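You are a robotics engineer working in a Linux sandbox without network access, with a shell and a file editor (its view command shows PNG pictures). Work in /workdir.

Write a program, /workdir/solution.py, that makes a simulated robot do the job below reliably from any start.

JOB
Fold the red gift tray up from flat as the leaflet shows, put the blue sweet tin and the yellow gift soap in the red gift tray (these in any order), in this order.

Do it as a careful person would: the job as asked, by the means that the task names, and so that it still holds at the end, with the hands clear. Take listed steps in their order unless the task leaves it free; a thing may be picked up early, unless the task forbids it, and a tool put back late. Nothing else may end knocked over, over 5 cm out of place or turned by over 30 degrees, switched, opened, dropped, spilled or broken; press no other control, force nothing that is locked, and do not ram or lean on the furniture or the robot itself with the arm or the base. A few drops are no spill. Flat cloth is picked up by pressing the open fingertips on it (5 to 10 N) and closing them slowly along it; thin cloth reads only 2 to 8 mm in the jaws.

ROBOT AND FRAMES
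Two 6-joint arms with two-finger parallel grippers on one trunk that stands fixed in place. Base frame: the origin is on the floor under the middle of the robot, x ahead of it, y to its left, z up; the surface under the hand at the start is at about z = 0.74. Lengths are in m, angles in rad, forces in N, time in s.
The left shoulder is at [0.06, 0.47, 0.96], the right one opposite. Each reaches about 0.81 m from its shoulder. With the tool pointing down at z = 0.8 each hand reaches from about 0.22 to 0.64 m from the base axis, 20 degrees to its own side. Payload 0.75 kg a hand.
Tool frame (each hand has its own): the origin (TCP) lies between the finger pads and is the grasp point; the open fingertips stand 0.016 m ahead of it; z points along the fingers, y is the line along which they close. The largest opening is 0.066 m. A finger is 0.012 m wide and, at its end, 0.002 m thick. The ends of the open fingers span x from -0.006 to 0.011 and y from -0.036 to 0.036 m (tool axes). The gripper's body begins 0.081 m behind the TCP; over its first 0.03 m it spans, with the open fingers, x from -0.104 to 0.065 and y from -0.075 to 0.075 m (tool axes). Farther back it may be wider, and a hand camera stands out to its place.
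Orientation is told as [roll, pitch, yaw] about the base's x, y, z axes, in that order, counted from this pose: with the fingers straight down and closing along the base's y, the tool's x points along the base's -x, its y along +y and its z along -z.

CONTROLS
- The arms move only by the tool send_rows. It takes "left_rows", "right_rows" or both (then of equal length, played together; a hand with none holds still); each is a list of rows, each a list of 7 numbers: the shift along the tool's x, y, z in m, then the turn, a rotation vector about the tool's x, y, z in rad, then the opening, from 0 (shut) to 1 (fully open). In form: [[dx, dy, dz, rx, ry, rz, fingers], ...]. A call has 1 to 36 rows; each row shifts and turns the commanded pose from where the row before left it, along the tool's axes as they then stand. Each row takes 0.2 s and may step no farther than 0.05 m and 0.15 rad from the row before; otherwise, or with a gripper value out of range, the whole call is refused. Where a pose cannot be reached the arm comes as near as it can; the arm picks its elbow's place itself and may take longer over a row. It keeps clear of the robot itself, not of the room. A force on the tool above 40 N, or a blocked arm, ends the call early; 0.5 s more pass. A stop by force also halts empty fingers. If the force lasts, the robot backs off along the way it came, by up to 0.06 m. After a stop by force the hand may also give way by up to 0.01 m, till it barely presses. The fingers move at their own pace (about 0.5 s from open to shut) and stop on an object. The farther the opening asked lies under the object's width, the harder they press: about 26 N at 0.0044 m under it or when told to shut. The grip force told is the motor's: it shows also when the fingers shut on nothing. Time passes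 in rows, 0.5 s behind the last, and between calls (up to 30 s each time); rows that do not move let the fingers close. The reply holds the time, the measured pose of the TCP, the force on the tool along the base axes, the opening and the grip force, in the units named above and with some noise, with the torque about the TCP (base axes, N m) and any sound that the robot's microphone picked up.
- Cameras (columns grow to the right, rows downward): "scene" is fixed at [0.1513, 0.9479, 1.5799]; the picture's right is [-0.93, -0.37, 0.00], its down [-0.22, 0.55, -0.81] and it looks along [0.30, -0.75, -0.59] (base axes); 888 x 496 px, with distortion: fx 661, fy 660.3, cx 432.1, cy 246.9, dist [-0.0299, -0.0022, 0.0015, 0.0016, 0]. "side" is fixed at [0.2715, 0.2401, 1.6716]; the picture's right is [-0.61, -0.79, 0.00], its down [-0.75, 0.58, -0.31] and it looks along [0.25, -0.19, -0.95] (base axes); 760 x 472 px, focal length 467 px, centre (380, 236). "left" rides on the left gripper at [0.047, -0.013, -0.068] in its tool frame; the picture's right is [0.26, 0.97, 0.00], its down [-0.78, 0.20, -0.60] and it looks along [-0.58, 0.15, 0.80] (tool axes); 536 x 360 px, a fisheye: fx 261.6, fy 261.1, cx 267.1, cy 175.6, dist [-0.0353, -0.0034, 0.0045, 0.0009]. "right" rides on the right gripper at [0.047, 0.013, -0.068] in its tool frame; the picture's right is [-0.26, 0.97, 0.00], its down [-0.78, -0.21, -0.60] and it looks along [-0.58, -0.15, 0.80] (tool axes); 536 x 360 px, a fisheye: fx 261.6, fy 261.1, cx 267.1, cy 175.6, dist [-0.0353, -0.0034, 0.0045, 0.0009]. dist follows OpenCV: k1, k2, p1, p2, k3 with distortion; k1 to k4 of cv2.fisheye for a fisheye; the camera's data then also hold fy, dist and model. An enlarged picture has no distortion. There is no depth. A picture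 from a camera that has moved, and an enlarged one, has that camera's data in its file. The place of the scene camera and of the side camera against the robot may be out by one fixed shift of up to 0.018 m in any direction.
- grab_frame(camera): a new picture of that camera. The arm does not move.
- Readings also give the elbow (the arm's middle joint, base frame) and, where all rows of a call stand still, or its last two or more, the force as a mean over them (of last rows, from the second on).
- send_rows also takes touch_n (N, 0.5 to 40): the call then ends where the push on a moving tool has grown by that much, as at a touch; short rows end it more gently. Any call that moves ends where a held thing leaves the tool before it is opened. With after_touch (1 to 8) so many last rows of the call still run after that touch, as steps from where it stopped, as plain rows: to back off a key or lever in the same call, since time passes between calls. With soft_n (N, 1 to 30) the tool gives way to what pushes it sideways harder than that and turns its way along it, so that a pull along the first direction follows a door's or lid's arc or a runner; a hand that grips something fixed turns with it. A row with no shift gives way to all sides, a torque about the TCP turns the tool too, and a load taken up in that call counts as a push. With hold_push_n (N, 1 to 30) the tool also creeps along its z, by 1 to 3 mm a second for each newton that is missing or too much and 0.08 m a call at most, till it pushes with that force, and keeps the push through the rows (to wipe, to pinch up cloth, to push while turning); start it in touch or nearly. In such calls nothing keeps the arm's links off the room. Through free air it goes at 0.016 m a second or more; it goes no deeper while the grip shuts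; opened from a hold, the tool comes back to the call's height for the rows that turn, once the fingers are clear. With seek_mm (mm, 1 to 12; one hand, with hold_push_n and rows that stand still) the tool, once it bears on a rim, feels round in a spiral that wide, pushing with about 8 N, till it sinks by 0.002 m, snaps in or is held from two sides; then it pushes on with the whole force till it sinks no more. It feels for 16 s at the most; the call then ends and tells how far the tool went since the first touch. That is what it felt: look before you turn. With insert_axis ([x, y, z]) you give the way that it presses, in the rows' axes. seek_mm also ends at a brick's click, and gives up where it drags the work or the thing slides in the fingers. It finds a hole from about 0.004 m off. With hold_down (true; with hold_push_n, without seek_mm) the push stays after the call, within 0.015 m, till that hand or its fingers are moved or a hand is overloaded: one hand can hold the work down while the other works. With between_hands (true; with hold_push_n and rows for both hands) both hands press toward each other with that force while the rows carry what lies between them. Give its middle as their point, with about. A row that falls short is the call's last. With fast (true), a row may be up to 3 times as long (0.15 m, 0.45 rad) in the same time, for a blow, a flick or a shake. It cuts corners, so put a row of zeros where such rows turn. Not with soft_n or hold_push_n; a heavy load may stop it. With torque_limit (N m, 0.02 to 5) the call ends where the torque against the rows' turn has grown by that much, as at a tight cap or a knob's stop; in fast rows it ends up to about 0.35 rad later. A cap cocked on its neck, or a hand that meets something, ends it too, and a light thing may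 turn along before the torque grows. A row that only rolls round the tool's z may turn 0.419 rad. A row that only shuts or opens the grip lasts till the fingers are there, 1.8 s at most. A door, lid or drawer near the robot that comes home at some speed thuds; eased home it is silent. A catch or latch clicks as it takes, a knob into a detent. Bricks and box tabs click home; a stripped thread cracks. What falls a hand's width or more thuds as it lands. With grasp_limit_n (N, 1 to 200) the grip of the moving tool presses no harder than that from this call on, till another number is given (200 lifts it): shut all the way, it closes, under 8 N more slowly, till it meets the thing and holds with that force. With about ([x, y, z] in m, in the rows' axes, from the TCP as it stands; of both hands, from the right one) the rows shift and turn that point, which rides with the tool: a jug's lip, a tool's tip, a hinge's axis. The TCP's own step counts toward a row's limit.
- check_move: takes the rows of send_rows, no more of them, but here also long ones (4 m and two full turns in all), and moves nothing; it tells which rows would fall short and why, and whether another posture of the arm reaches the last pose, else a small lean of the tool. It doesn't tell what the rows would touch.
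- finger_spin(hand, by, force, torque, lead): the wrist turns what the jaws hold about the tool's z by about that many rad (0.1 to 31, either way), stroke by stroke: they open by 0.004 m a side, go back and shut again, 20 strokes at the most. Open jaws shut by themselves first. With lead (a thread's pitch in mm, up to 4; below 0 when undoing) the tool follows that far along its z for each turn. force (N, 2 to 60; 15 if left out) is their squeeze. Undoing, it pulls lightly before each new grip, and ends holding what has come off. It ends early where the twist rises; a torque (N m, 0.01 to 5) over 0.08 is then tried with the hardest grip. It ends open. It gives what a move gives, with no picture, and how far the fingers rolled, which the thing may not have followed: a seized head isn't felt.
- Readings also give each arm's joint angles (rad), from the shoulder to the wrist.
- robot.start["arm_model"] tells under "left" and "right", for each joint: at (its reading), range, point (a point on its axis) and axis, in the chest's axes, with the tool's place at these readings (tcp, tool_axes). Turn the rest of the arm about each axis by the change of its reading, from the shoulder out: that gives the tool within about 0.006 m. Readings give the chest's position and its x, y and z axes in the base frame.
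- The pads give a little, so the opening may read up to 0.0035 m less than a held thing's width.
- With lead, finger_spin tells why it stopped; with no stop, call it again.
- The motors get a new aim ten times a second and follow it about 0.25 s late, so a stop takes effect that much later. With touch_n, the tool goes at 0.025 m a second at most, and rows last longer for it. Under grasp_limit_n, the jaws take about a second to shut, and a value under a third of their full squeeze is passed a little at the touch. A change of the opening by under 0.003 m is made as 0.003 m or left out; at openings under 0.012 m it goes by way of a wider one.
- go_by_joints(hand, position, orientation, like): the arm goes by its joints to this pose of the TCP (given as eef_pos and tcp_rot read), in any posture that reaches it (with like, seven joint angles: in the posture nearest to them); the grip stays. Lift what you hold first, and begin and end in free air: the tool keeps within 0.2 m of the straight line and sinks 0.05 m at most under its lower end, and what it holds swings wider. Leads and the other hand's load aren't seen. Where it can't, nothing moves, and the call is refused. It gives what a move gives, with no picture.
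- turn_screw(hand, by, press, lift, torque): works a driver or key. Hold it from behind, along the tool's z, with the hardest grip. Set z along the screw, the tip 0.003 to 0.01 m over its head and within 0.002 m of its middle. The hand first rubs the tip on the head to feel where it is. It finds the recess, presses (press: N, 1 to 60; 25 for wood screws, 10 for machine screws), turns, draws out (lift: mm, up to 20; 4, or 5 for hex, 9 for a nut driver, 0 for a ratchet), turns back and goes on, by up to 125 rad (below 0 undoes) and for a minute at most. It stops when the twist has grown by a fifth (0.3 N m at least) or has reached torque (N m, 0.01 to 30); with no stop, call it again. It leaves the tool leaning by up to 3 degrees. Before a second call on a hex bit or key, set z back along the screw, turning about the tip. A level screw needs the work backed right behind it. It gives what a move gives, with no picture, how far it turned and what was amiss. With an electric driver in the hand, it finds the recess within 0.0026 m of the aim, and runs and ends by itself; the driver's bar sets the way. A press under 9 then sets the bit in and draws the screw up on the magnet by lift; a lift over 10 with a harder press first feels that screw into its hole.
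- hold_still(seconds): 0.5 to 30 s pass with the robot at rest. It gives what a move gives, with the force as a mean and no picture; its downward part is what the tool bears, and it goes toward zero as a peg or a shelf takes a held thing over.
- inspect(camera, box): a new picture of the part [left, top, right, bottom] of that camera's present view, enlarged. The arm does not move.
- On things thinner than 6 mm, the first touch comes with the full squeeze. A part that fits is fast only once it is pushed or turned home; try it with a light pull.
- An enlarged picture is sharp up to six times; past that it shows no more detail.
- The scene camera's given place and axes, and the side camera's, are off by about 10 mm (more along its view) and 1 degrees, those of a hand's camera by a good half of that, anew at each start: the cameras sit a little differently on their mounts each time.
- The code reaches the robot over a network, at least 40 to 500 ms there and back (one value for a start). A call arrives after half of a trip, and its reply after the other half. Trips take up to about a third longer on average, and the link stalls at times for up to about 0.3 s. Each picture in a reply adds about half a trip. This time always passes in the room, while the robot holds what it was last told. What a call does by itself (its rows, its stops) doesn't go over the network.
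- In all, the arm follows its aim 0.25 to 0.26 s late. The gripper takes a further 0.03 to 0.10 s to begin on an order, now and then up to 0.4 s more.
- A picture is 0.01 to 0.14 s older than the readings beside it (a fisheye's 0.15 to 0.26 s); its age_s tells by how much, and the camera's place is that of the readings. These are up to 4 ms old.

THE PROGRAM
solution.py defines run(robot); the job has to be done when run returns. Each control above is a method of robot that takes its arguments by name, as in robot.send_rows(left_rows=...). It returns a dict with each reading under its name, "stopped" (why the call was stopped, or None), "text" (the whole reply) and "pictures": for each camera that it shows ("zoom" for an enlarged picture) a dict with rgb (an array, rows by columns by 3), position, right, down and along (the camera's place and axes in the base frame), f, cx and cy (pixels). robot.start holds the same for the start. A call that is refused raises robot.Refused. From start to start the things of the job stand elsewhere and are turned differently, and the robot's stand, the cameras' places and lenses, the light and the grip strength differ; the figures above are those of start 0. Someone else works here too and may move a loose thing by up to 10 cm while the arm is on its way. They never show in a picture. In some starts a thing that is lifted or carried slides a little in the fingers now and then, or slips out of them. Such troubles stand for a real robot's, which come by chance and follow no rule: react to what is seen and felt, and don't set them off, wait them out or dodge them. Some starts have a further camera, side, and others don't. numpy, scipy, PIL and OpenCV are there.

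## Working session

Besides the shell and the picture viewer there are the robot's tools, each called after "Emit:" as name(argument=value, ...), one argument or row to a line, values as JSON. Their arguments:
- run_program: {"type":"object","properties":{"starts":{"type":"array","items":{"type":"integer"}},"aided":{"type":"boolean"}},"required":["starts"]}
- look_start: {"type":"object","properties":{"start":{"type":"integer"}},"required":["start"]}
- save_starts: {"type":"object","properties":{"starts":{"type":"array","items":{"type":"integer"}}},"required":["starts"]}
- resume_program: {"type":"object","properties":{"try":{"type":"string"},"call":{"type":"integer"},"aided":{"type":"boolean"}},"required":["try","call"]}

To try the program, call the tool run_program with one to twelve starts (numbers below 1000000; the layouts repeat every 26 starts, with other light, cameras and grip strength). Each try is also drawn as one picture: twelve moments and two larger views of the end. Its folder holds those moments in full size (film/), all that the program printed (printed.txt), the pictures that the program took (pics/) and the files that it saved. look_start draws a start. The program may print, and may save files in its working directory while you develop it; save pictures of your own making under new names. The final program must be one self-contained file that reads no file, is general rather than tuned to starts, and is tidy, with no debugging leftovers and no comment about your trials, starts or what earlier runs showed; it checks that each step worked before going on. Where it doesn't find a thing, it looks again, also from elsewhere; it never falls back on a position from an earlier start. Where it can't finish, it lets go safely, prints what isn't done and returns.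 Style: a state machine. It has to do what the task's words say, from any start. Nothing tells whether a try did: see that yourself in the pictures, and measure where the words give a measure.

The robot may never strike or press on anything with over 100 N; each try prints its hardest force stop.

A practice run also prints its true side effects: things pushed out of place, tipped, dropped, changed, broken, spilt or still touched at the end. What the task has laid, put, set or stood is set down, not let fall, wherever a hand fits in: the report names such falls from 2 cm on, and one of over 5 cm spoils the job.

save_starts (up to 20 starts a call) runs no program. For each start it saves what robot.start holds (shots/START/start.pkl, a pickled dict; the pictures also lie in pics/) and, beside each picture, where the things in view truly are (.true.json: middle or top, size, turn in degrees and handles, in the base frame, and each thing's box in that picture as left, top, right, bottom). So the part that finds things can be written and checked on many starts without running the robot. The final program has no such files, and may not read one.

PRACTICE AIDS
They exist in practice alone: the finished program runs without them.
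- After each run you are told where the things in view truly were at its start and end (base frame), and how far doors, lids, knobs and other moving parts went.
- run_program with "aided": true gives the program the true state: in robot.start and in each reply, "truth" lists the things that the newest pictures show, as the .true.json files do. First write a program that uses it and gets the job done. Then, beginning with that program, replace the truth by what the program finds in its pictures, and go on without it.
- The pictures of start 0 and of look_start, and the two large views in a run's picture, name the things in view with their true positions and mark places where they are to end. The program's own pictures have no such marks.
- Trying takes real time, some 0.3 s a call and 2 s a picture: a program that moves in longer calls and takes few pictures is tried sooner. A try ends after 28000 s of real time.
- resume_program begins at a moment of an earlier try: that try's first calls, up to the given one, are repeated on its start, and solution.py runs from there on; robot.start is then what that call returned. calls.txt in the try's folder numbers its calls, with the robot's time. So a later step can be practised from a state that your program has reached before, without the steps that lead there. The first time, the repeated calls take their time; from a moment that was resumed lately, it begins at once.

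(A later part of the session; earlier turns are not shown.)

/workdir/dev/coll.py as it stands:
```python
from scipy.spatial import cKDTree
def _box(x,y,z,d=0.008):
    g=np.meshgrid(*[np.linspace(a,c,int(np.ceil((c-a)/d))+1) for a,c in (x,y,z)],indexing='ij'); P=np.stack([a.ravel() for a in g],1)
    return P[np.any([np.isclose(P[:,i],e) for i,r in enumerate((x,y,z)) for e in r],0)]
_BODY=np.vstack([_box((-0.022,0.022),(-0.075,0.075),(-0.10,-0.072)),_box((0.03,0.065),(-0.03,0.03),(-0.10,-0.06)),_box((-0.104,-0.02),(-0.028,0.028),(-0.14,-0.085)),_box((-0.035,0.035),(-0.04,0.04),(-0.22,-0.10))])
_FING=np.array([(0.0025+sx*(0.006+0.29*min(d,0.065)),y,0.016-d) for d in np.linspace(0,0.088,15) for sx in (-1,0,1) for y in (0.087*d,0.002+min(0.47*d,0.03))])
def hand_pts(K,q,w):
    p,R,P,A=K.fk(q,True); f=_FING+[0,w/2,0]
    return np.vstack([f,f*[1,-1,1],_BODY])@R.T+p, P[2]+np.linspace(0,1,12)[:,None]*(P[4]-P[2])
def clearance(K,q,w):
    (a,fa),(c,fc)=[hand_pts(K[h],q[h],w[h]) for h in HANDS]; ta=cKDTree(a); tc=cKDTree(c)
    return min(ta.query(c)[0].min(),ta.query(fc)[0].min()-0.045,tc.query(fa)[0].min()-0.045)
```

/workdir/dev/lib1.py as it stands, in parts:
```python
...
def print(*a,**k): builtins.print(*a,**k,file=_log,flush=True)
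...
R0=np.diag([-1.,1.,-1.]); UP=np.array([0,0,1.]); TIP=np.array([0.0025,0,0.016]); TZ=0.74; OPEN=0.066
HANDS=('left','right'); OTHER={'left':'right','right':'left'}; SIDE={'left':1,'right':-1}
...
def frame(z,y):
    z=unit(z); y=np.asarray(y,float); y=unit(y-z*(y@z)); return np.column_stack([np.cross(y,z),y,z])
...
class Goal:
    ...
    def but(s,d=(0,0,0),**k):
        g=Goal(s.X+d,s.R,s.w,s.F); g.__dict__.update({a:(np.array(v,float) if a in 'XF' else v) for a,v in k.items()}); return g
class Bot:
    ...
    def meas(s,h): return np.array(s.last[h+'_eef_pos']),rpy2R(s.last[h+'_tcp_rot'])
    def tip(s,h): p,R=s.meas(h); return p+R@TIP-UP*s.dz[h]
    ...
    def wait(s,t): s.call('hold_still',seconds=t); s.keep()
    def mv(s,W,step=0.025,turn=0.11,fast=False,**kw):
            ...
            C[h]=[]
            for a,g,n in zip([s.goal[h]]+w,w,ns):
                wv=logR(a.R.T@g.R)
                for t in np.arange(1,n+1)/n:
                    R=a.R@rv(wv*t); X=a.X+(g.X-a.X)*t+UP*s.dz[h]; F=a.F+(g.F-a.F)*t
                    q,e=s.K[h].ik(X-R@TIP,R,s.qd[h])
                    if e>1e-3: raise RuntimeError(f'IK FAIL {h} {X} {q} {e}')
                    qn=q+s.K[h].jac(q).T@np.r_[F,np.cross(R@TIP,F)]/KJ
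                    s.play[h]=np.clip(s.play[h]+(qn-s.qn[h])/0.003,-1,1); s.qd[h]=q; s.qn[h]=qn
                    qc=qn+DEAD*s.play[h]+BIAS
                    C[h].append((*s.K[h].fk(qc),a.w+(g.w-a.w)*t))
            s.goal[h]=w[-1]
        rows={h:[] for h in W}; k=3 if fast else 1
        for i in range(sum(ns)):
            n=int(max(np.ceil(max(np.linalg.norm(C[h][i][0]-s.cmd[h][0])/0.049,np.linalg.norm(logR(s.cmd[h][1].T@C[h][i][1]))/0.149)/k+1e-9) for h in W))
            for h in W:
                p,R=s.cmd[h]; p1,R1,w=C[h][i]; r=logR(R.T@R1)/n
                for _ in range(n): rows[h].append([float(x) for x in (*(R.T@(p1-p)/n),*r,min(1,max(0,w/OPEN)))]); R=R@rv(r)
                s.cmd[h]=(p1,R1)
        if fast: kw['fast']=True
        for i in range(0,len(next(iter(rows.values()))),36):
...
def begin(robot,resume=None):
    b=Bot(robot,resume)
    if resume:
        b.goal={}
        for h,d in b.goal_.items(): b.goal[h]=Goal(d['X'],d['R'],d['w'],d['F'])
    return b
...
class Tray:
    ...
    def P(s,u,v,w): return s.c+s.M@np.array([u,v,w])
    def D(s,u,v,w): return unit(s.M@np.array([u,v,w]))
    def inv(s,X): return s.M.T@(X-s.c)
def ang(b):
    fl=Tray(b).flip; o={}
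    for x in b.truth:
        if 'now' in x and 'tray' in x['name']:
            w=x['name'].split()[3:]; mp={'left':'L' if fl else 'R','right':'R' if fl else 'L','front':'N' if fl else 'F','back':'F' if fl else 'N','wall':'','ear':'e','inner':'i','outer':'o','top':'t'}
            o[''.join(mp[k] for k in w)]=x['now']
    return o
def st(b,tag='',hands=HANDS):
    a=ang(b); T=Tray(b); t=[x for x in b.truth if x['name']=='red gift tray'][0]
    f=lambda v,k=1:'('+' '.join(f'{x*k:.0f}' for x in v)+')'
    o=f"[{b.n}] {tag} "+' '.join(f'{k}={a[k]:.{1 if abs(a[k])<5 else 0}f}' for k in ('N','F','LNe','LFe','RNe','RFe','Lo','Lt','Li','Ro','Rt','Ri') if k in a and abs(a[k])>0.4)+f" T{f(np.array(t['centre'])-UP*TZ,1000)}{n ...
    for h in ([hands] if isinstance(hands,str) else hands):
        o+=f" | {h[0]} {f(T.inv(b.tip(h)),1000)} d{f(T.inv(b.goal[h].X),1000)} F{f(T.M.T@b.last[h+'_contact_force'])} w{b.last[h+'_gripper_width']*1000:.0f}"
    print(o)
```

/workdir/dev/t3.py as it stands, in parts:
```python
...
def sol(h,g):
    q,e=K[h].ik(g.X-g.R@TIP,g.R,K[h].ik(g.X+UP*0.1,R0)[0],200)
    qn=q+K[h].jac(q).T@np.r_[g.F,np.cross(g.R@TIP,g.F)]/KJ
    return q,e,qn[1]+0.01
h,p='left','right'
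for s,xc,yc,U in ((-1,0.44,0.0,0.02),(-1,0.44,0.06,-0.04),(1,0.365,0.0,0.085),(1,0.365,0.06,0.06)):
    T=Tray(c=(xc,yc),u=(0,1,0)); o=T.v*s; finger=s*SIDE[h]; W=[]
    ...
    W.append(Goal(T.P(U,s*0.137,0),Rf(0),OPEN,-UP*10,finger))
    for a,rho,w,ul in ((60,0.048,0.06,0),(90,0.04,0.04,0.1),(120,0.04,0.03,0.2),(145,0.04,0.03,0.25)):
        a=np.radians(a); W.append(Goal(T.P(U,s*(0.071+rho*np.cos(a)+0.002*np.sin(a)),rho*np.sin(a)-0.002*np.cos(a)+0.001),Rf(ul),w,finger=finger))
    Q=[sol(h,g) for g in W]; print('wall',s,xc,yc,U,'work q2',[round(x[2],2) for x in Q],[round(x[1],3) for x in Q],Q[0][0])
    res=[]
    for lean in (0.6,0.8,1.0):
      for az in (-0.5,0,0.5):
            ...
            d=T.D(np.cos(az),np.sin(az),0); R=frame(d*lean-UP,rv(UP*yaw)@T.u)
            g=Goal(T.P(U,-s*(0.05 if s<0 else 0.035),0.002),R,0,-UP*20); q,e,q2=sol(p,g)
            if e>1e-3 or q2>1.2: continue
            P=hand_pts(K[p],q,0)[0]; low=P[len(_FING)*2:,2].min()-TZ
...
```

```bash
cd /workdir/dev; sed -i 's/if e>1e-3 or q2>1.2: continue/if e>1e-3: continue/; s/K\[h\].ik(g.X+UP\*0.1,R0)\[0\]/np.array([0.8,0.8,1.1,0,1.0,0.0])/; s/\[round(x\[2\],2) for x in Q\],\[round(x\[1\],3) for x in Q\]/np.array([x[2] for x in Q]).round(2)/' t3.py; python t3.py
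```

```text
wall -1 0.44 0.0 0.02 work q2 [0.88 0.85 0.81 0.8  0.83] [ 1.0586  0.8427  1.2799 -0.1055  0.9733 -0.4553]
    11 1.0 0 0 1.15 11 [0.7 1.1 1.  1.  0.7 0. ]
    9 1.0 0 -45 1.15 0 [0.7 1.1 1.1 1.  0.7 0.9]
    7 1.0 0 45 1.15 7 [ 0.7  1.1  1.   1.   0.7 -0.9]
    5 0.8 0 -90 1.15 14 [0.7 1.1 1.  0.8 0.8 1.8]
    5 1.0 0 -90 1.14 -2 [0.7 1.1 1.1 1.  0.7 1.6]
    4 0.8 0 0 1.16 24 [0.7 1.1 1.  0.8 0.8 0.2]
    3 0.6 0 0 1.2 39 [0.7 1.1 0.8 0.5 0.9 0.4]
wall -1 0.44 0.06 -0.04 work q2 [0.88 0.85 0.81 0.8  0.83] [ 1.0586  0.8427  1.2799 -0.1055  0.9733 -0.4553]
    11 1.0 0 0 1.15 11 [0.7 1.1 1.  1.  0.7 0. ]
    9 1.0 0 -45 1.15 0 [0.7 1.1 1.1 1.  0.7 0.9]
    7 1.0 0 45 1.15 7 [ 0.7  1.1  1.   1.   0.7 -0.9]
    5 0.8 0 -90 1.15 14 [0.7 1.1 1.  0.8 0.8 1.8]
    5 1.0 0 -90 1.14 -2 [0.7 1.1 1.1 1.  0.7 1.6]
    4 0.8 0 0 1.16 24 [0.7 1.1 1.  0.8 0.8 0.2]
    3 0.6 0 0 1.2 39 [0.7 1.1 0.8 0.5 0.9 0.4]
wall 1 0.365 0.0 0.085 work q2 [1.12 0.9  0.81 0.74 0.72] [ 0.7327  1.0839  0.7909  0.0679  1.342  -0.8567]
    17 1.0 0.5 -90 0.91 -4 [ 1.1  0.8  1.6  0.7 -0.1  2.1]
    13 1.0 0.5 -45 0.91 9 [ 1.1  0.8  1.6  0.7 -0.1  1.3]
    7 0.8 0.5 -90 0.91 13 [ 1.1  0.8  1.5 -0.3  0.1  3. ]
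    7 1.0 0 0 0.96 11 [ 1.   0.9  1.5  1.3  0.4 -0.2]
    5 1.0 0 -90 0.96 -2 [1.  0.9 1.5 1.3 0.4 1.4]
    3 0.8 0 -90 0.96 14 [1.  0.9 1.4 0.9 0.4 1.8]
    3 0.8 0.5 -45 0.91 21 [ 1.1  0.8  1.5 -0.2  0.1  2.2]
wall 1 0.365 0.06 0.06 work q2 [1.01 0.81 0.73 0.67 0.65] [ 0.6859  0.9762  1.0091  0.0662  1.2347 -0.9099]
    17 1.0 0.5 -90 0.99 -4 [ 1.2  0.9  1.4  2.2 -0.1  0.7]
    13 1.0 0.5 -45 0.99 9 [ 1.2  0.9  1.4 -0.9  0.1  2.9]
    7 0.8 0.5 -90 1.0 13 [ 1.2  0.9  1.3 -0.2  0.2  3. ]
    7 1.0 0 0 1.04 11 [1.  1.  1.3 1.1 0.4 0.1]
    5 1.0 0 -90 1.04 -2 [1.  1.  1.3 1.2 0.4 1.6]
    3 0.8 0 -90 1.05 14 [1.  1.  1.2 0.8 0.5 2. ]
    3 0.8 0.5 -45 1.0 21 [ 1.2  0.9  1.3 -0.2  0.2  2.2]
```

```bash
cd /workdir/dev; python - <<'EOF'
s=open('t3.py').read()
s=s.replace("((60,0.048,0.06,0),(90,0.04,0.04,0.1),(120,0.04,0.03,0.2),(145,0.04,0.03,0.25))","((60,0.048,0.06,0.1),(90,0.04,0.04,0.3),(120,0.04,0.03,0.4),(145,0.04,0.03,0.45))")
s=s.replace("Goal(T.P(U,-s*(0.05","Goal(T.P(U-0.045,-s*(0.05").replace("(-1,0.44,0.0,0.02),(-1,0.44,0.06,-0.04),(1,0.365,0.0,0.085),(1,0.365,0.06,0.06)","(-1,0.44,0.0,0.0),(-1,0.44,0.06,-0.04),(1,0.365,0.0,0.085),(1,0.365,0.06,0.06)").replace("(0.6,0.8,1.0)","(0.4,0.6,0.8)").replace("if e>1e-3: continue","if e>1e-3 or q2>1.2: continue").replace("[:7]","[:9]")
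open('t3.py','w').write(s)
EOF
python t3.py
```

```text
wall -1 0.44 0.0 0.0 work q2 [0.94 0.84 0.77 0.78 0.81] [ 1.0769  0.9008  1.162  -0.1025  1.0344 -0.4441]
    49 0.8 0 -45 1.01 18 [0.6 0.9 1.3 0.9 0.7 0.9]
    44 0.8 0 -90 1.01 14 [0.6 0.9 1.3 0.9 0.7 1.5]
    44 0.8 0 0 1.02 24 [ 0.6  0.9  1.3  0.9  0.7 -0. ]
    39 0.6 0 0 1.03 39 [0.6 1.  1.2 0.6 0.8 0.2]
    37 0.6 0 -90 1.02 34 [0.6 0.9 1.2 0.6 0.8 1.8]
    36 0.6 0 -45 1.02 38 [0.6 1.  1.2 0.6 0.8 1.1]
    35 0.8 0 45 1.01 19 [ 0.6  0.9  1.3  0.9  0.7 -0.9]
    26 0.6 0 45 1.02 33 [ 0.6  1.   1.2  0.6  0.8 -0.6]
    26 0.8 0 90 1.01 22 [ 0.6  0.9  1.3  0.9  0.7 -1.6]
wall -1 0.44 0.06 -0.04 work q2 [0.88 0.78 0.72 0.73 0.77] [ 1.0586  0.8427  1.2799 -0.1055  0.9733 -0.4553]
    49 0.8 0 -45 1.05 18 [0.6 1.  1.2 0.9 0.7 0.9]
    44 0.8 0 -90 1.05 14 [0.6 1.  1.2 0.9 0.7 1.6]
    44 0.8 0 0 1.05 24 [0.6 1.  1.2 0.8 0.7 0. ]
    39 0.6 0 0 1.07 39 [0.7 1.  1.1 0.6 0.8 0.3]
    37 0.6 0 -90 1.06 34 [0.7 1.  1.1 0.6 0.8 1.8]
    36 0.6 0 -45 1.06 38 [0.7 1.  1.1 0.6 0.8 1.1]
    35 0.8 0 45 1.05 19 [ 0.6  1.   1.2  0.8  0.7 -0.9]
    26 0.6 0 45 1.07 33 [ 0.7  1.   1.1  0.6  0.8 -0.6]
    26 0.8 0 90 1.05 22 [ 0.6  1.   1.2  0.8  0.7 -1.5]
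wall 1 0.365 0.0 0.085 work q2 [1.12 0.84 0.73 0.69 0.67] [ 0.7327  1.0839  0.7909  0.0679  1.342  -0.8567]
    43 0.8 0.5 -45 0.82 21 [ 1.1  0.7  1.7 -0.2  0.   2.2]
    35 0.6 0.5 -90 0.83 33 [ 1.1  0.8  1.6 -0.   0.3  2.7]
    35 0.8 0 -90 0.86 14 [0.9 0.8 1.6 1.2 0.4 1.5]
    35 0.8 0 -45 0.86 18 [0.9 0.8 1.6 1.1 0.4 0.9]
    35 0.8 0.5 90 0.82 18 [ 1.1  0.8  1.7 -0.3  0.  -0.1]
    31 0.6 0.5 -45 0.83 37 [ 1.1  0.8  1.6 -0.   0.3  1.9]
    28 0.8 0.5 0 0.82 24 [ 1.1  0.8  1.7 -0.2  0.   1.2]
    26 0.6 0 -90 0.87 34 [1.  0.8 1.5 0.7 0.5 2. ]
    20 0.6 0 -45 0.87 38 [1.  0.8 1.5 0.7 0.5 1.3]
wall 1 0.365 0.06 0.06 work q2 [1.01 0.76 0.67 0.63 0.62] [ 0.6859  0.9762  1.0091  0.0662  1.2347 -0.9099]
    49 0.8 0.5 -90 0.89 13 [ 1.1  0.8  1.5 -0.3  0.1  3. ]
    43 0.8 0.5 -45 0.89 21 [ 1.1  0.8  1.5 -0.2  0.1  2.2]
    35 0.6 0.5 -90 0.91 33 [ 1.1  0.8  1.4 -0.1  0.3  2.8]
    35 0.8 0 -90 0.93 14 [1.  0.9 1.4 1.  0.4 1.7]
    35 0.8 0 -45 0.94 18 [1.  0.9 1.4 1.  0.4 1.1]
    35 0.8 0.5 90 0.89 18 [ 1.1  0.8  1.5 -0.3  0.1 -0.1]
    31 0.6 0.5 -45 0.91 37 [ 1.1  0.8  1.4 -0.1  0.4  2. ]
    28 0.8 0.5 0 0.89 24 [ 1.1  0.8  1.5 -0.2  0.1  1.2]
    26 0.6 0 -90 0.95 34 [1.  0.9 1.3 0.6 0.5 2.1]
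```

```bash
cd /workdir/dev; python - <<'EOF'
s=open('lib1.py').read()
s=s.replace("        rows={h:[] for h in W}; k=3","""        cl=min(clearance(s.K,{h:QQ[h][i] if h in W else s.qd[h] for h in HANDS},{h:C[h][i][2] if h in W else s.goal[h].w for h in HANDS}) for i in list(range(0,sum(ns),3))+[-1])
        if cl<0.015: print(f'   CLOSE {cl*1000:.0f}')
        rows={h:[] for h in W}; k=3""").replace("        C={}\n","        C={}; QQ={h:[] for h in W}\n").replace("s.qn[h]=qn\n","s.qn[h]=qn; QQ[h].append(q)\n")
open('lib1.py','w').write(s)
EOF
cat > prim.py <<'EOF'
def pinR(T,h,lean=0.7): return frame(T.D(-SIDE[h]*lean,0,-1),T.D(0,SIDE[h],0))
def pinU(T,h,lean=0.6): return frame(T.D(-SIDE[h]*lean,0,-1),T.u)
def hop(b,h,z=0.1): g=b.goal[h]; return Goal(g.X+UP*max(0,TZ+z-g.X[2]),g.R,g.w)
def press(b,P,N):
    """P: hand -> (point, R). come down and press"""
    b.mv({h:[hop(b,h),Goal(X+UP*0.1,R),Goal(X+UP*0.02,R)] for h,(X,R) in P.items()})
    b.mv({h:Goal(X,R,F=-UP*6) for h,(X,R) in P.items()},step=0.005)
    for h,(X,R) in P.items(): b.dz[h]+=b.tip(h)[2]-X[2]
    b.mv({h:Goal(X,R,F=-UP*N) for h,(X,R) in P.items()})
def rise(b,hands,z=0.1):
    b.mv({h:[b.goal[h].but(F=(0,0,0)),b.goal[h].but(UP*(TZ+z-b.goal[h].X[2]),F=(0,0,0))] for h in hands})
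def drag(b,c,N=10):
    T=Tray(b); press(b,{h:(T.P(SIDE[h]*0.075,0,0.002),pinU(T,h,0.55)) for h in HANDS},N); st(b,'pressed')
    a=np.arctan2(-T.u[0],T.u[1]); W={h:[] for h in HANDS}
    for t in np.linspace(0,1,6)[1:]:
        T1=Tray(c=T.c[:2]+(np.array(c)-T.c[:2])*t,u=[-np.sin(a*(1-t)),np.cos(a*(1-t)),0])
        for h in HANDS: W[h].append(Goal(T1.P(SIDE[h]*0.075,0,0.002),pinU(T1,h,0.55),F=-UP*N))
    b.mv(W,step=0.01); st(b,'dragged'); rise(b,HANDS); st(b,'up')
def catch(b,h,E,o,R,finger,N=6):
    b.mv({h:[hop(b,h,0.07),Goal(E+o*0.012+UP*0.07,R,OPEN,finger=finger),Goal(E+o*0.012+UP*0.015,R,OPEN,finger=finger)]})
    b.mv({h:Goal(E+o*0.012,R,OPEN,-UP*6,finger)},step=0.005); st(b,'down',h)
    b.dz[h]+=b.tip(h)[2]-b.goal[h].X[2]
    b.mv({h:[Goal(E+o*0.012,R,OPEN,-UP*9,finger),Goal(E,R,OPEN,-UP*9,finger),Goal(E,R,OPEN,-UP*9-o*N,finger)]},step=0.004); st(b,'push',h)
    g=b.goal[h]; b.mv({h:[g.but(F=-UP*f-o*N) for f in (7,5,3,1.5,0)]}); st(b,'free',h)
    d=b.tip(h)-g.X; d[2]=0; b.goal[h]=b.goal[h].but(d); return d
def longwall(b,s,h,U,dU):
    """s=-1 near, +1 far"""
    T=Tray(b); p=OTHER[h]; key='N' if s<0 else 'F'; o=T.v*s; finger=s*SIDE[h]
    Rf=lambda ul:frame(-o*0.11-T.u*SIDE[h]*ul-UP,T.v*SIDE[h])
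    press(b,{p:(T.P(U-SIDE[h]*dU,-s*(0.05 if s<0 else 0.025),0.002),pinU(T,p) if s<0 else pinR(T,p,0.5))},18); st(b,'pin',p)
    def arc(a,rho=0.04,w=0.03,f=0):
        ul=np.interp(a,[20,60,90,145],[0,0.1,0.3,0.45]); a=np.radians(a)
        return Goal(T.P(U,s*(0.071+rho*np.cos(a)),rho*np.sin(a))+d,Rf(ul),w,-o*f,finger=finger)
    for k in range(4):
        T=Tray(b); d=catch(b,h,T.P(U,s*0.123,0),o,Rf(0),finger)
        for aa,f in (((4,8),6),((15,22,30),5)):
            b.mv({h:[arc(a,0.052,OPEN,f) for a in aa]},step=0.004); st(b,'lift',h)
        if ang(b)[key]>20: break
    b.mv({h:[arc(45,0.05,0.06,2),arc(60,0.047,0.06),arc(75,0.044,0.05),arc(90,0.041,0.04)]},step=0.008); st(b,'90',h)
    return arc
EOF
cat > e8.py <<'EOF'
def run(robot):
    b=begin(robot); h='left'
    drag(b,(0.44,0.02))
    arc=longwall(b,-1,h,0.0,0.045)
    for a1,t in ((135,0),(135,5),(135,10),(135,30)):
        b.mv({h:[arc(a) for a in np.linspace(90,a1,5)]},step=0.008); st(b,a1,h)
        if t: b.wait(t); st(b,f'held {t}',h)
        b.mv({h:[arc(a,w=0.05) for a in np.linspace(a1,45,6)]},step=0.03); st(b,'back',h)
        b.wait(5); st(b,'5s',h)
    b.wait(30); st(b,'30s',h); b.wait(30); st(b,'60s',h)
    rise(b,HANDS); drag(b,(0.365,0.02))
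    arc=longwall(b,1,h,0.08,0.06)
    for a1,t in ((145,2),(145,20),(155,20)):
        b.mv({h:[arc(a) for a in np.linspace(90,a1,5)]},step=0.008); st(b,a1,h)
        if t: b.wait(t); st(b,f'held {t}',h)
        b.mv({h:[arc(a,w=0.05) for a in np.linspace(a1,45,6)]},step=0.03); st(b,'back',h)
        b.wait(5); st(b,'5s',h)
    rise(b,HANDS); st(b,'end')
EOF
cat lib1.py coll.py prim.py e8.py > ../solution.py
```

```text
(no output)
```

Emit:
run_program(
  starts=[4],
  aided=true,
)

```text
start 4: the program ran to its end; ended at 342 s after 97 calls; force stops 1, the hardest at 40 N; side effects: none; picture: runs/021_start4/film.png
truly, at the start (base frame, m): red gift tray middle [0.444, -0.026, 0.741], turned -85.0 degrees; blue sweet tin middle [0.352, 0.346, 0.76], turned 5.0 degrees; red gift tray inside top [0.448, -0.025, 0.742], turned -85.0 degrees; yellow gift soap middle [0.5, -0.3, 0.756], turned 172.0 degrees; red gift tray left inner wall middle [0.427, 0.162, 0.741], turned to 0.0 degrees (shut 90.0, open 0.0); red gift tray left wall top middle [0.429, 0.134, 0.741], turned to 0.0 degrees (shut 90.0, open 0.0); red gift tray left outer wall middle [0.432, 0.106, 0.741], turned to 0.0 degrees (shut 90.0, open 0.0); red gift tray left front ear middle [0.336, 0.1, 0.741], turned to 0.0 degrees (shut 90.0, open 0.0); red gift tray left back ear middle [0.527, 0.118, 0.741], turned to 0.0 degrees (shut 90.0, open 0.0); red gift tray right front ear middle [0.361, -0.169, 0.741], turned to 0.0 degrees (shut 90.0, open 0.0); red gift tray front wall middle [0.347, -0.034, 0.741], turned to 0.0 degrees (shut 90.0, open 0.0); red gift tray right outer wall middle [0.456, -0.157, 0.741], turned to 0.0 degrees (shut 90.0, open 0.0); red gift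 tray right wall top middle [0.459, -0.185, 0.741], turned to 0.0 degrees (shut 90.0, open 0.0); red gift tray right inner wall middle [0.462, -0.213, 0.741], turned to 0.0 degrees (shut 90.0, open 0.0); red gift tray back wall middle [0.541, -0.017, 0.741], turned to 0.0 degrees (shut 90.0, open 0.0); red gift tray right back ear middle [0.552, -0.151, 0.741], turned to 0.0 degrees (shut 90.0, open 0.0)
truly, at the end (base frame, m): red gift tray middle [0.334, 0.008, 0.741], turned -85.0 degrees; blue sweet tin middle [0.352, 0.346, 0.76], turned 5.0 degrees; red gift tray inside top [0.338, 0.008, 0.742], turned -85.0 degrees; yellow gift soap middle [0.5, -0.3, 0.756], turned 172.0 degrees; red gift tray left back ear middle [0.417, 0.151, 0.741], turned to 0.6 degrees (shut 90.0, open 0.0); red gift tray back wall middle [0.431, 0.017, 0.741], turned to -0.1 degrees (shut 90.0, open 0.0); red gift tray left outer wall middle [0.322, 0.139, 0.741], turned to 0.1 degrees (shut 90.0, open 0.0); red gift tray front wall middle [0.237, -0.001, 0.741], turned to 0.1 degrees (shut 90.0, open 0.0); red gift tray left wall top middle [0.319, 0.168, 0.741], turned to -0.1 degrees (shut 90.0, open 0.0); red gift tray left inner wall middle [0.316, 0.195, 0.741], turned to -0.1 degrees (shut 90.0, open 0.0); red gift tray right outer wall middle [0.346, -0.123, 0.741], turned to 0.2 degrees (shut 90.0, open 0.0); red gift tray left front ear middle [0.226, 0.133, 0.741], turned to 0.1 degrees (shut 90.0, open 0.0); red gift tray right back ear middle [0.442, -0.118, 0.741], turned to 0.4 degrees (shut 90.0, open 0.0); red gift tray right wall top middle [0.349, -0.152, 0.741], turned to 0.0 degrees (shut 90.0, open 0.0); red gift tray right front ear middle [0.252, -0.136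, 0.741], turned to 0.4 degrees (shut 90.0, open 0.0); red gift tray right inner wall middle [0.352, -0.179, 0.741], turned to -0.0 degrees (shut 90.0, open 0.0)
truly, parts that move: red gift tray left inner wall turns from 90 (shut) to 0 (open) degrees: 0 at the start, -0.1 to 0 on the way, -0.1 at the end; red gift tray left wall top turns from 90 (shut) to 0 (open) degrees: 0 at the start, -0.1 to 0 on the way, -0.1 at the end; red gift tray left outer wall turns from 90 (shut) to 0 (open) degrees: 0 at the start, 0 to 0.2 on the way, 0.1 at the end; red gift tray left front ear turns from 90 (shut) to 0 (open) degrees: 0 at the start, 0 to 0.1 on the way, 0.1 at the end; red gift tray left back ear turns from 90 (shut) to 0 (open) degrees: 0 at the start, 0 to 0.9 on the way, 0.6 at the end; red gift tray right front ear turns from 90 (shut) to 0 (open) degrees: 0 at the start, 0 to 0.5 on the way, 0.4 at the end; red gift tray front wall turns from 90 (shut) to 0 (open) degrees: 0 at the start, 0 to 14.1 on the way, 0.1 at the end; red gift tray right outer wall turns from 90 (shut) to 0 (open) degrees: 0 at the start, 0 to 0.7 on the way, 0.2 at the end
```

```bash
cd /workdir; cat $(ls -d runs/* | tail -1)/log.txt | cut -c1-200
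```

```text
[3] pressed  T(445 -26 1)5/0 | l (77 -1 2) d(75 -1 2) F(-2 1 11) w0 | r (-78 -4 2) d(-75 -1 2) F(-3 -4 21) w0
[4] dragged  T(445 12 1)6/0 | l (80 -1 3) d(83 4 2) F(-10 6 4) w0 | r (-77 -5 2) d(-66 -12 2) F(-12 -6 17) w0
[5] up RNe=0.5 RFe=0.5 Ro=0.7 T(446 14 1)6/0 | l (83 3 96) d(81 2 100) F(1 -1 -6) w0 | r (-67 -14 97) d(-68 -13 100) F(-1 -3 -5) w0
[8] pin RNe=0.5 RFe=0.5 Ro=0.6 T(447 16 1)6/0 | r (-49 49 2) d(-47 49 2) F(8 11 26) w0
[10] down RNe=0.5 RFe=0.5 Ro=0.6 T(447 16 1)6/0 | l (3 -103 0) d(0 -102 4) F(7 -3 11) w66
[11] push RNe=0.5 RFe=0.5 T(450 16 1)4/0 | l (-1 -94 3) d(-3 -93 4) F(11 -15 8) w66
[12] free N=2.0 RNe=0.5 T(454 15 1)3/0 | l (-3 -94 6) d(-3 -97 4) F(12 -17 -2) w66
[13] lift N=0.9 RNe=0.5 T(454 15 1)3/0 | l (7 -71 11) d(-3 -93 11) F(-11 6 -5) w66
[14] lift N=0.9 RNe=0.5 T(454 15 1)3/0 | l (8 -70 25) d(-2 -87 30) F(-16 9 -4) w66
[16] down N=0.9 RNe=0.5 T(454 15 1)3/0 | l (4 -103 3) d(-1 -102 4) F(3 -2 17) w66
[17] push N=0.9 RNe=0.5 T(454 15 1)3/0 | l (2 -94 4) d(-0 -90 4) F(8 -18 17) w66
[18] free  T(459 15 1)1/0 | l (-2 -93 6) d(-3 -95 4) F(0 -12 -2) w66
[19] lift  T(461 15 1)0/0 | l (10 -74 8) d(-3 -95 11) F(-3 2 -6) w66
[20] lift  T(461 15 1)0/0 | l (7 -72 26) d(-3 -88 30) F(-15 10 -4) w66
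[22] down  T(461 15 1)0/0 | l (3 -103 3) d(-1 -102 4) F(5 -2 15) w66
[23] push  T(465 16 1)-2/0 | l (-3 -94 4) d(-4 -94 4) F(10 -18 10) w66
[24] free N=1.1 T(468 16 1)-3/0 | l (-5 -94 5) d(-6 -97 4) F(10 -19 -2) w66
[25] lift N=1.6 T(470 17 1)-4/0 | l (-5 -94 5) d(-8 -96 11) F(-0 -11 -5) w66
[26] lift  T(471 17 1)-5/0 | l (1 -77 24) d(-9 -90 30) F(-14 12 -2) w66
[28] down  T(471 17 1)-5/0 | l (1 -102 3) d(-2 -102 4) F(-2 2 17) w66
[29] push  T(475 18 1)-7/0 | l (-2 -93 3) d(-5 -94 4) F(5 -17 8) w66
[30] free N=0.6 T(477 18 1)-8/0 | l (-3 -93 5) d(-7 -96 4) F(11 -23 -1) w66
[31] lift LFe=0.9 T(480 18 1)-9/0 | l (-1 -94 4) d(-5 -96 11) F(-8 -6 -6) w66
[32] lift N=14 LFe=0.9 T(480 18 1)-9/0 | l (-1 -92 16) d(-4 -89 30) F(-14 4 -5) w66
[33] 90 LFe=0.9 T(480 18 1)-9/0 | l (1 -56 36) d(-1 -57 43) F(-11 12 -4) w40
[34] 135 LFe=0.9 T(480 18 1)-9/0 | l (1 -33 30) d(0 -34 30) F(8 -9 3) w30
[35] back LFe=0.9 T(479 18 1)-9/0 | l (-3 -78 33) d(-3 -79 31) F(10 -9 2) w50
[36] 5s LFe=0.9 T(479 18 1)-9/0 | l (-3 -77 32) d(-3 -79 31) F(7 -7 2) w50
[37] 135 LFe=0.9 T(479 18 1)-9/0 | l (2 -32 30) d(0 -33 30) F(8 -11 4) w30
[38] held 5 LFe=0.9 T(479 18 1)-9/0 | l (1 -30 30) d(0 -33 30) F(4 -7 3) w30
[39] back LFe=0.9 T(479 18 1)-9/0 | l (-2 -78 31) d(-3 -79 31) F(11 -10 2) w50
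[40] 5s LFe=0.9 T(479 18 1)-9/0 | l (-2 -77 30) d(-3 -79 31) F(4 -4 2) w50
[41] 135 LFe=0.9 T(479 19 1)-9/0 | l (0 -31 30) d(-1 -33 30) F(7 -10 3) w30
[42] held 10 LFe=0.9 T(479 19 1)-9/0 | l (-0 -30 30) d(-1 -33 30) F(3 -5 3) w30
[43] back LFe=0.9 T(479 19 1)-9/0 | l (-3 -77 31) d(-4 -79 31) F(11 -10 1) w50
[44] 5s LFe=0.9 T(479 19 1)-9/0 | l (-4 -76 31) d(-4 -79 31) F(8 -7 1) w50
[45] 135 LFe=0.9 T(479 19 1)-9/0 | l (-0 -31 30) d(-1 -33 30) F(8 -11 3) w30
[46] held 30 LFe=0.9 T(479 19 1)-9/0 | l (-1 -28 28) d(-1 -33 30) F(1 -1 1) w30
[47] back LFe=0.9 T(479 19 1)-9/0 | l (-4 -78 31) d(-4 -79 31) F(12 -12 2) w50
[48] 5s LFe=0.9 T(479 19 1)-9/0 | l (-4 -77 31) d(-4 -79 31) F(8 -7 2) w50
[49] 30s LFe=0.8 T(478 19 1)-9/0 | l (-4 -77 28) d(-4 -78 31) F(2 -2 1) w50
[50] 60s LFe=0.8 T(478 19 1)-9/0 | l (-3 -77 26) d(-4 -78 31) F(1 -1 1) w50
   CLOSE 1
[54] pressed LFe=0.8 T(477 21 1)-9/0 | l (77 -2 2) d(75 0 2) F(2 -4 19) w0 | r (-76 -3 2) d(-75 -0 2) F(-10 -9 18) w0
[55] dragged LFe=0.6 T(379 20 1)-2/0 | l (80 -12 1) d(74 -17 2) F(-3 10 2) w0 | r (-81 -4 2) d(-75 -11 2) F(3 10 6) w0
[56] up LFe=0.6 T(376 21 1)-2/0 | l (75 -15 99) d(74 -14 100) F(1 -0 -6) w0 | r (-78 -11 98) d(-76 -8 100) F(1 1 -6) w0
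   CLOSE 2
   CLOSE 4
   EXTRA ['stopped in row 4 (right hand): the force on the tool passed its limit at 40 N (the readings are from after the stop) (hand on the other arm); the commanded pose is now the measured one']
   CLOSE 2
[59] pin LFe=0.6 T(376 21 1)-2/0 | r (15 -26 -1) d(20 -25 2) F(7 3 19) w0
   CLOSE 1
[61] down LFe=0.6 T(376 21 1)-2/0 | l (82 98 -2) d(80 102 4) F(10 -13 7) w66
[62] push LFe=0.6 T(376 21 1)-2/0 | l (82 92 4) d(80 90 4) F(-11 23 12) w66
[63] free LFe=0.6 T(367 16 1)-1/0 | l (73 89 8) d(84 100 4) F(7 -7 -2) w66
   CLOSE 14
[64] lift LFe=0.6 T(358 11 1)-1/0 | l (71 84 7) d(78 97 11) F(-12 14 -3) w66
   CLOSE 6
[65] lift LFe=0.6 T(357 11 1)-1/0 | l (73 79 22) d(78 92 30) F(-13 14 -5) w66
   CLOSE 5
[67] down LFe=0.6 T(357 11 1)-1/0 | l (82 104 3) d(80 102 4) F(-0 -2 14) w65
   CLOSE 10
[68] push LFe=0.6 T(357 11 1)-1/0 | l (82 93 4) d(80 90 4) F(-9 20 10) w66
   CLOSE 10
[69] free LFe=0.6 T(349 7 1)1/0 | l (71 88 7) d(81 101 4) F(6 -6 -3) w66
   CLOSE 2
[70] lift LFe=0.6 T(344 7 1)2/0 | l (71 87 6) d(69 94 11) F(-1 10 -4) w66
   CLOSE 2
[71] lift LFe=0.6 T(343 7 1)2/0 | l (74 82 15) d(70 88 30) F(-14 20 -10) w66
   CLOSE 2
   CLOSE 7
[73] down LFe=0.6 T(343 7 1)2/0 | l (81 103 4) d(79 102 4) F(4 -5 11) w66
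   CLOSE 2
[74] push LFe=0.6 T(343 7 1)2/0 | l (81 96 4) d(80 90 4) F(-7 18 11) w66
   CLOSE 2
[75] free LFe=0.6 T(342 7 1)2/0 | l (79 86 5) d(80 91 4) F(2 5 -3) w66
   CLOSE 1
[76] lift LFe=0.6 T(339 7 1)4/0 | l (78 87 6) d(75 92 11) F(-6 14 -7) w66
   CLOSE 1
[77] lift LFe=0.6 T(336 8 1)4/0 | l (81 84 12) d(75 88 30) F(-15 22 -12) w66
   CLOSE 2
   CLOSE 1
[79] down LFe=0.6 T(336 8 1)4/0 | l (83 103 4) d(79 102 4) F(6 -6 14) w65
   CLOSE 1
[80] push LFe=0.6 T(336 8 1)4/0 | l (84 96 4) d(80 90 4) F(-1 15 9) w66
   CLOSE 1
[81] free LFe=0.6 T(336 8 1)4/0 | l (83 90 6) d(80 90 4) F(3 10 -5) w66
   CLOSE 2
[82] lift LFe=0.6 T(335 8 1)5/0 | l (84 87 5) d(81 92 11) F(-12 19 -6) w66
   CLOSE 1
[83] lift LFe=0.6 T(334 8 1)5/0 | l (89 83 15) d(81 86 30) F(-14 22 -12) w66
   CLOSE 1
[84] 90 LFe=0.6 T(334 8 1)5/0 | l (82 56 43) d(82 54 43) F(-11 10 -4) w40
   CLOSE 1
[85] 145 LFe=0.6 T(334 8 1)5/0 | l (79 38 32) d(83 26 24) F(-13 18 -2) w30
[86] held 2 LFe=0.6 T(334 8 1)5/0 | l (80 37 31) d(83 26 24) F(-12 16 -3) w30
   CLOSE 1
[87] back LFe=0.6 T(334 8 1)5/0 | l (80 79 34) d(82 77 31) F(10 -8 2) w50
[88] 5s LFe=0.6 T(334 8 1)5/0 | l (80 80 34) d(82 77 31) F(7 -5 3) w50
   CLOSE 1
[89] 145 LFe=0.6 T(334 8 1)5/0 | l (79 39 33) d(83 26 24) F(-12 17 -1) w30
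[90] held 20 LFe=0.6 T(334 8 1)5/0 | l (81 37 33) d(83 26 24) F(-7 10 -3) w30
   CLOSE 1
[91] back LFe=0.6 T(334 8 1)5/0 | l (81 79 34) d(82 77 31) F(9 -10 1) w50
[92] 5s LFe=0.6 T(334 8 1)5/0 | l (80 80 34) d(82 77 31) F(7 -6 1) w50
   CLOSE 1
[93] 155 LFe=0.6 T(334 8 1)5/0 | l (80 37 29) d(83 23 18) F(-7 14 7) w30
[94] held 20 LFe=0.6 T(334 8 1)5/0 | l (82 34 24) d(83 23 18) F(-5 9 5) w30
   CLOSE 1
[95] back LFe=0.6 T(334 8 1)5/0 | l (81 80 34) d(82 77 31) F(10 -7 1) w50
[96] 5s LFe=0.6 T(334 8 1)5/0 | l (80 81 34) d(82 77 31) F(7 -6 2) w50
   CLOSE 1
   EXTRA ['stopped in row 7 (right hand): the arm was blocked; the commanded pose is now the measured one']
[97] end LFe=0.6 T(334 8 1)5/0 | l (79 81 63) d(79 81 63) F(-2 2 3) w50 | r (19 14 -17) d(19 14 -17) F(6 4 1) w0
```

```bash
cd /workdir/dev; python - <<'EOF'
s=open('prim.py').read()
s=s[:s.index('def drag')]+'''
def drag(b,c,N=6):
    T=Tray(b); press(b,{h:(T.P(SIDE[h]*0.08,0,0.002),pinU(T,h,0.55)) for h in HANDS},N)
    a=np.arctan2(-T.u[0],T.u[1]); W={h:[] for h in HANDS}; at={h:T.inv(b.tip(h))*[1,1,0]+UP*0.002 for h in HANDS}
    for t in np.linspace(0,1,6)[1:]:
        T1=Tray(c=T.c[:2]+(np.array(c)-T.c[:2])*t,u=[-np.sin(a*(1-t)),np.cos(a*(1-t)),0])
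        for h in HANDS: W[h].append(Goal(T1.P(*at[h]),pinU(T1,h,0.55),F=-UP*N))
    b.mv(W,step=0.012); st(b,'dragged')
    for k in range(3):
        e={h:(W[h][-1].X-b.tip(h))*[1,1,0] for h in HANDS}
        if max(np.linalg.norm(x) for x in e.values())<0.004: break
        b.mv({h:b.goal[h].but(e[h]) for h in HANDS},step=0.005); st(b,'dragged')
    for h in HANDS: b.goal[h]=b.goal[h].but((b.tip(h)-b.goal[h].X)*[1,1,0])
    rise(b,HANDS); st(b,'up')
def park(b,h): b.mv({h:[hop(b,h),Goal([0.36,SIDE[h]*0.33,0.92],R0,0)]})
def pinch(b,h,E,o,y,key,top=0.7,Fd=16,grip=7,hold=5):
    """E: point on the free edge; o: outward; y: tool y direction (+-o)"""
    out=np.sign(y@o); Rl=lambda a:frame(-o*np.sin(a)-UP*np.cos(a),y)
    fz=lambda k:b.tip(h)+k*out*b.meas(h)[1][:,1]*b.last[h+'_gripper_width']/2
    def show(tag): st(b,f'{tag} zo={1000*(fz(1)[2]-TZ):.1f} zi={1000*(fz(-1)[2]-TZ):.1f} g={b.last[h+"_gripper_force"]}',h)
    A=E+o*0.012; B=A-o*OPEN+UP*0.0016
    b.mv({h:[hop(b,h,0.07),Goal(B+UP*0.07,Rl(-0.12),OPEN,finger=-out),Goal(B+UP*0.02,Rl(-0.12),OPEN,finger=-out)]})
    b.mv({h:Goal(B,Rl(-0.12),OPEN,-UP*10,-out)},step=0.005); zi=fz(-1)[2]-B[2]; show('in'); b.dz[h]+=zi
    b.mv({h:[Goal(B+UP*0.01,Rl(-0.12),OPEN,finger=-out),Goal(A+UP*0.01,Rl(0.14),OPEN,finger=out),Goal(A,Rl(0.14),OPEN,-UP*10,out)]},step=0.005); zo=fz(1)[2]-A[2]; show('out')
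    eps=-zo/OPEN; b.dz[h]+=zo; a0=0.024+eps
    b.mv({h:[Goal(A,Rl(a0+0.07),OPEN,-UP*4,out),Goal(E-o*0.006,Rl(a0+0.07),OPEN,-UP*4-o*3,out)]},step=0.004); show(f'slid eps={eps:.3f}')
    X=fz(1); X[2]=TZ; b.goal[h]=Goal(X,b.goal[h].R,OPEN,-UP*4,out)
    b.mv({h:[Goal(X,Rl(a0+0.07),OPEN,-UP*Fd,out),Goal(X,Rl(a0),OPEN,-UP*Fd,out)]},turn=0.03); show('level')
    g=b.goal[h]; b.goal[h]=g.but(w=0.055); b.mv({h:[b.goal[h]]*4},grasp_limit_n=grip); show('squeeze')
    w=b.last[h+'_gripper_width']; P=g.X-out*g.R[:,1]*w/2
    def at(a): G=Goal(P,Rl(a0-a),w,-UP*Fd,-out); G.w=0.055; return G
    for aa in ((0.02,0.04,0.06),(0.1,0.15,0.2),(0.3,0.4),np.linspace(0.4,top,4)[1:]):
        b.mv({h:[at(a) for a in aa]},turn=0.035); show(f'rot{aa[-1]:.2f}')
    b.wait(hold); show('held')
    g=b.goal[h]; b.mv({h:[g.but(w=OPEN),g.but(w=OPEN,F=(0,0,0)),g.but(UP*0.05,w=OPEN,F=(0,0,0))]},grasp_limit_n=200); show('off')
'''
open('prim.py','w').write(s)
EOF
cat > e10.py <<'EOF'
def run(robot):
    b=begin(robot); h='left'
    drag(b,(0.44,0.02)); park(b,'right')
    for k in range(2):
        T=Tray(b); pinch(b,h,T.P(0.06,-0.123,0),-T.v,T.v,'N')
        if ang(b)['N']>10: break
    drag(b,(0.365,0.02)); park(b,'right')
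    for k in range(2):
        T=Tray(b); pinch(b,h,T.P(0.08,0.123,0),T.v,T.v,'F')
        if ang(b)['F']>10: break
    b.wait(10); st(b)
EOF
cat lib1.py coll.py prim.py e10.py > ../solution.py
```

```text
(no output)
```

Emit:
run_program(
  starts=[4],
  aided=true,
)

```text
start 4: the program crashed; ended at 32 s after 16 calls; force stops 0; side effects: gift tray is still touched; picture: runs/022_start4/film.png
truly, at the start (base frame, m): red gift tray middle [0.444, -0.026, 0.741], turned -85.0 degrees; blue sweet tin middle [0.352, 0.346, 0.76], turned 5.0 degrees; red gift tray inside top [0.448, -0.025, 0.742], turned -85.0 degrees; yellow gift soap middle [0.5, -0.3, 0.756], turned 172.0 degrees; red gift tray left inner wall middle [0.427, 0.162, 0.741], turned to 0.0 degrees (shut 90.0, open 0.0); red gift tray left wall top middle [0.429, 0.134, 0.741], turned to 0.0 degrees (shut 90.0, open 0.0); red gift tray left outer wall middle [0.432, 0.106, 0.741], turned to 0.0 degrees (shut 90.0, open 0.0); red gift tray left front ear middle [0.336, 0.1, 0.741], turned to 0.0 degrees (shut 90.0, open 0.0); red gift tray left back ear middle [0.527, 0.118, 0.741], turned to 0.0 degrees (shut 90.0, open 0.0); red gift tray right front ear middle [0.361, -0.169, 0.741], turned to 0.0 degrees (shut 90.0, open 0.0); red gift tray front wall middle [0.347, -0.034, 0.741], turned to 0.0 degrees (shut 90.0, open 0.0); red gift tray right outer wall middle [0.456, -0.157, 0.741], turned to 0.0 degrees (shut 90.0, open 0.0); red gift tray right wall top middle [0.459, -0.185, 0.741], turned to 0.0 degrees (shut 90.0, open 0.0); red gift tray right inner wall middle [0.462, -0.213, 0.741], turned to 0.0 degrees (shut 90.0, open 0.0); red gift tray back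 wall middle [0.541, -0.017, 0.741], turned to 0.0 degrees (shut 90.0, open 0.0); red gift tray right back ear middle [0.552, -0.151, 0.741], turned to 0.0 degrees (shut 90.0, open 0.0)
truly, at the end (base frame, m): red gift tray middle [0.46, 0.01, 0.741], turned -90.0 degrees; blue sweet tin middle [0.352, 0.346, 0.76], turned 5.0 degrees; red gift tray inside top [0.464, 0.01, 0.742], turned -90.0 degrees; yellow gift soap middle [0.5, -0.3, 0.756], turned 172.0 degrees; red gift tray front wall middle [0.363, 0.01, 0.741], turned to 0.0 degrees (shut 90.0, open 0.0); red gift tray left front ear middle [0.364, 0.145, 0.741], turned to 0.0 degrees (shut 90.0, open 0.0); red gift tray left outer wall middle [0.459, 0.142, 0.741], turned to 0.0 degrees (shut 90.0, open 0.0); red gift tray left wall top middle [0.459, 0.171, 0.741], turned to -0.0 degrees (shut 90.0, open 0.0); red gift tray left inner wall middle [0.459, 0.198, 0.741], turned to -0.0 degrees (shut 90.0, open 0.0); red gift tray right front ear middle [0.365, -0.125, 0.741], turned to 0.3 degrees (shut 90.0, open 0.0); red gift tray back wall middle [0.557, 0.011, 0.741], turned to 0.1 degrees (shut 90.0, open 0.0); red gift tray right outer wall middle [0.46, -0.122, 0.741], turned to 0.2 degrees (shut 90.0, open 0.0); red gift tray left back ear middle [0.555, 0.146, 0.741], turned to 0.0 degrees (shut 90.0, open 0.0); red gift tray right wall top middle [0.461, -0.15, 0.741], turned to -0.0 degrees (shut 90.0, open 0.0); red gift tray right inner wall middle [0.461, -0.178, 0.741], turned to -0.0 degrees (shut 90.0, open 0.0); red gift tray right back ear middle [0.556, -0.125, 0.741], turned to 0.2 degrees (shut 90.0, open 0.0)
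truly, parts that move: red gift tray left inner wall turns from 90 (shut) to 0 (open) degrees: 0 at the start, 0 to 0 on the way, -0 at the end; red gift tray left wall top turns from 90 (shut) to 0 (open) degrees: 0 at the start, 0 to 0 on the way, -0 at the end; red gift tray left outer wall turns from 90 (shut) to 0 (open) degrees: 0 at the start, 0 to 0.1 on the way, 0 at the end; red gift tray left front ear turns from 90 (shut) to 0 (open) degrees: 0 at the start, 0 to 0.1 on the way, 0 at the end; red gift tray left back ear turns from 90 (shut) to 0 (open) degrees: 0 at the start, 0 to 0.1 on the way, 0 at the end; red gift tray right front ear turns from 90 (shut) to 0 (open) degrees: 0 at the start, 0 to 0.3 on the way, 0.3 at the end; red gift tray front wall turns from 90 (shut) to 0 (open) degrees: 0 at the start, 0 to 9.8 on the way, 0 at the end; red gift tray right outer wall turns from 90 (shut) to 0 (open) degrees: 0 at the start, 0 to 0.3 on the way, 0.2 at the end
Traceback (most recent call last):
  File "solution.py", line 220, in run
    T=Tray(b); pinch(b,h,T.P(0.06,-0.123,0),-T.v,T.v,'N')
               ~~~~~^^^^^^^^^^^^^^^^^^^^^^^^^^^^^^^^^^^^^
  File "solution.py", line 213, in pinch
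    b.mv({h:[at(a) for a in aa]},turn=0.035); show(f'rot{aa[-1]:.2f}')
    ~~~~^^^^^^^^^^^^^^^^^^^^^^^^^^^^^^^^^^^^
  File "solution.py", line 96, in mv
    if e>1e-3: raise RuntimeError(f'IK FAIL {h} {X} {q} {e}')
               ^^^^^^^^^^^^^^^^^^^^^^^^^^^^^^^^^^^^^^^^^^^^^^
RuntimeError: IK FAIL left [0.3682 0.0631 0.7606] [ 0.7386  1.2217  0.5759  0.4681  1.7936 -0.7673] 0.007798582937074357
```

```bash
cd /workdir; cat $(ls -d runs/* | tail -1)/log.txt | cut -c1-200
```

```text
[4] dragged  T(443 12 1)4/0 | l (86 1 3) d(89 4 2) F(-8 6 1) w0 | r (-80 -6 2) d(-73 -11 2) F(-12 -7 13) w0
[5] dragged  T(443 12 1)4/0 | l (88 3 3) d(93 6 2) F(-1 1 0) w0 | r (-73 -9 5) d(-66 -16 2) F(2 5 0) w0
[6] up  T(443 12 1)4/0 | l (82 2 98) d(88 3 100) F(1 -0 -6) w0 | r (-79 -1 113) d(-73 -9 100) F(-2 -3 -5) w0
[9] in zo=3.9 zi=-3.5 g=0.1  T(443 12 1)4/0 | l (56 -104 0) d(60 -102 6) F(2 -2 16) w65
[10] out zo=0.8 zi=10.5 g=0.0  T(443 12 1)4/0 | l (55 -102 6) d(60 -102 5) F(-0 -0 22) w66
[11] slid eps=-0.012 zo=0.5 zi=7.1 g=0.1  T(456 11 1)-1/0 | l (50 -95 4) d(53 -102 3) F(10 -8 6) w66
[12] level zo=0.9 zi=1.5 g=0.3  T(457 11 1)-1/0 | l (48 -94 1) d(50 -96 0) F(15 -10 24) w66
[13] squeeze zo=0.6 zi=0.5 g=3.0  T(457 11 1)-1/0 | l (48 -99 1) d(50 -96 0) F(17 -14 26) w57
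[14] rot0.06 zo=2.5 zi=0.1 g=1.8 N=1.6 T(459 10 1)0/0 | l (48 -98 1) d(53 -97 2) F(14 -12 20) w56
[15] rot0.20 zo=11.3 zi=1.7 g=0.6 N=10 T(460 10 1)0/0 | l (47 -98 7) d(53 -97 6) F(13 -14 22) w56
[16] rot0.40 zo=23.0 zi=3.8 g=0.0  T(460 10 1)0/0 | l (45 -95 13) d(53 -96 11) F(13 -16 24) w54
```

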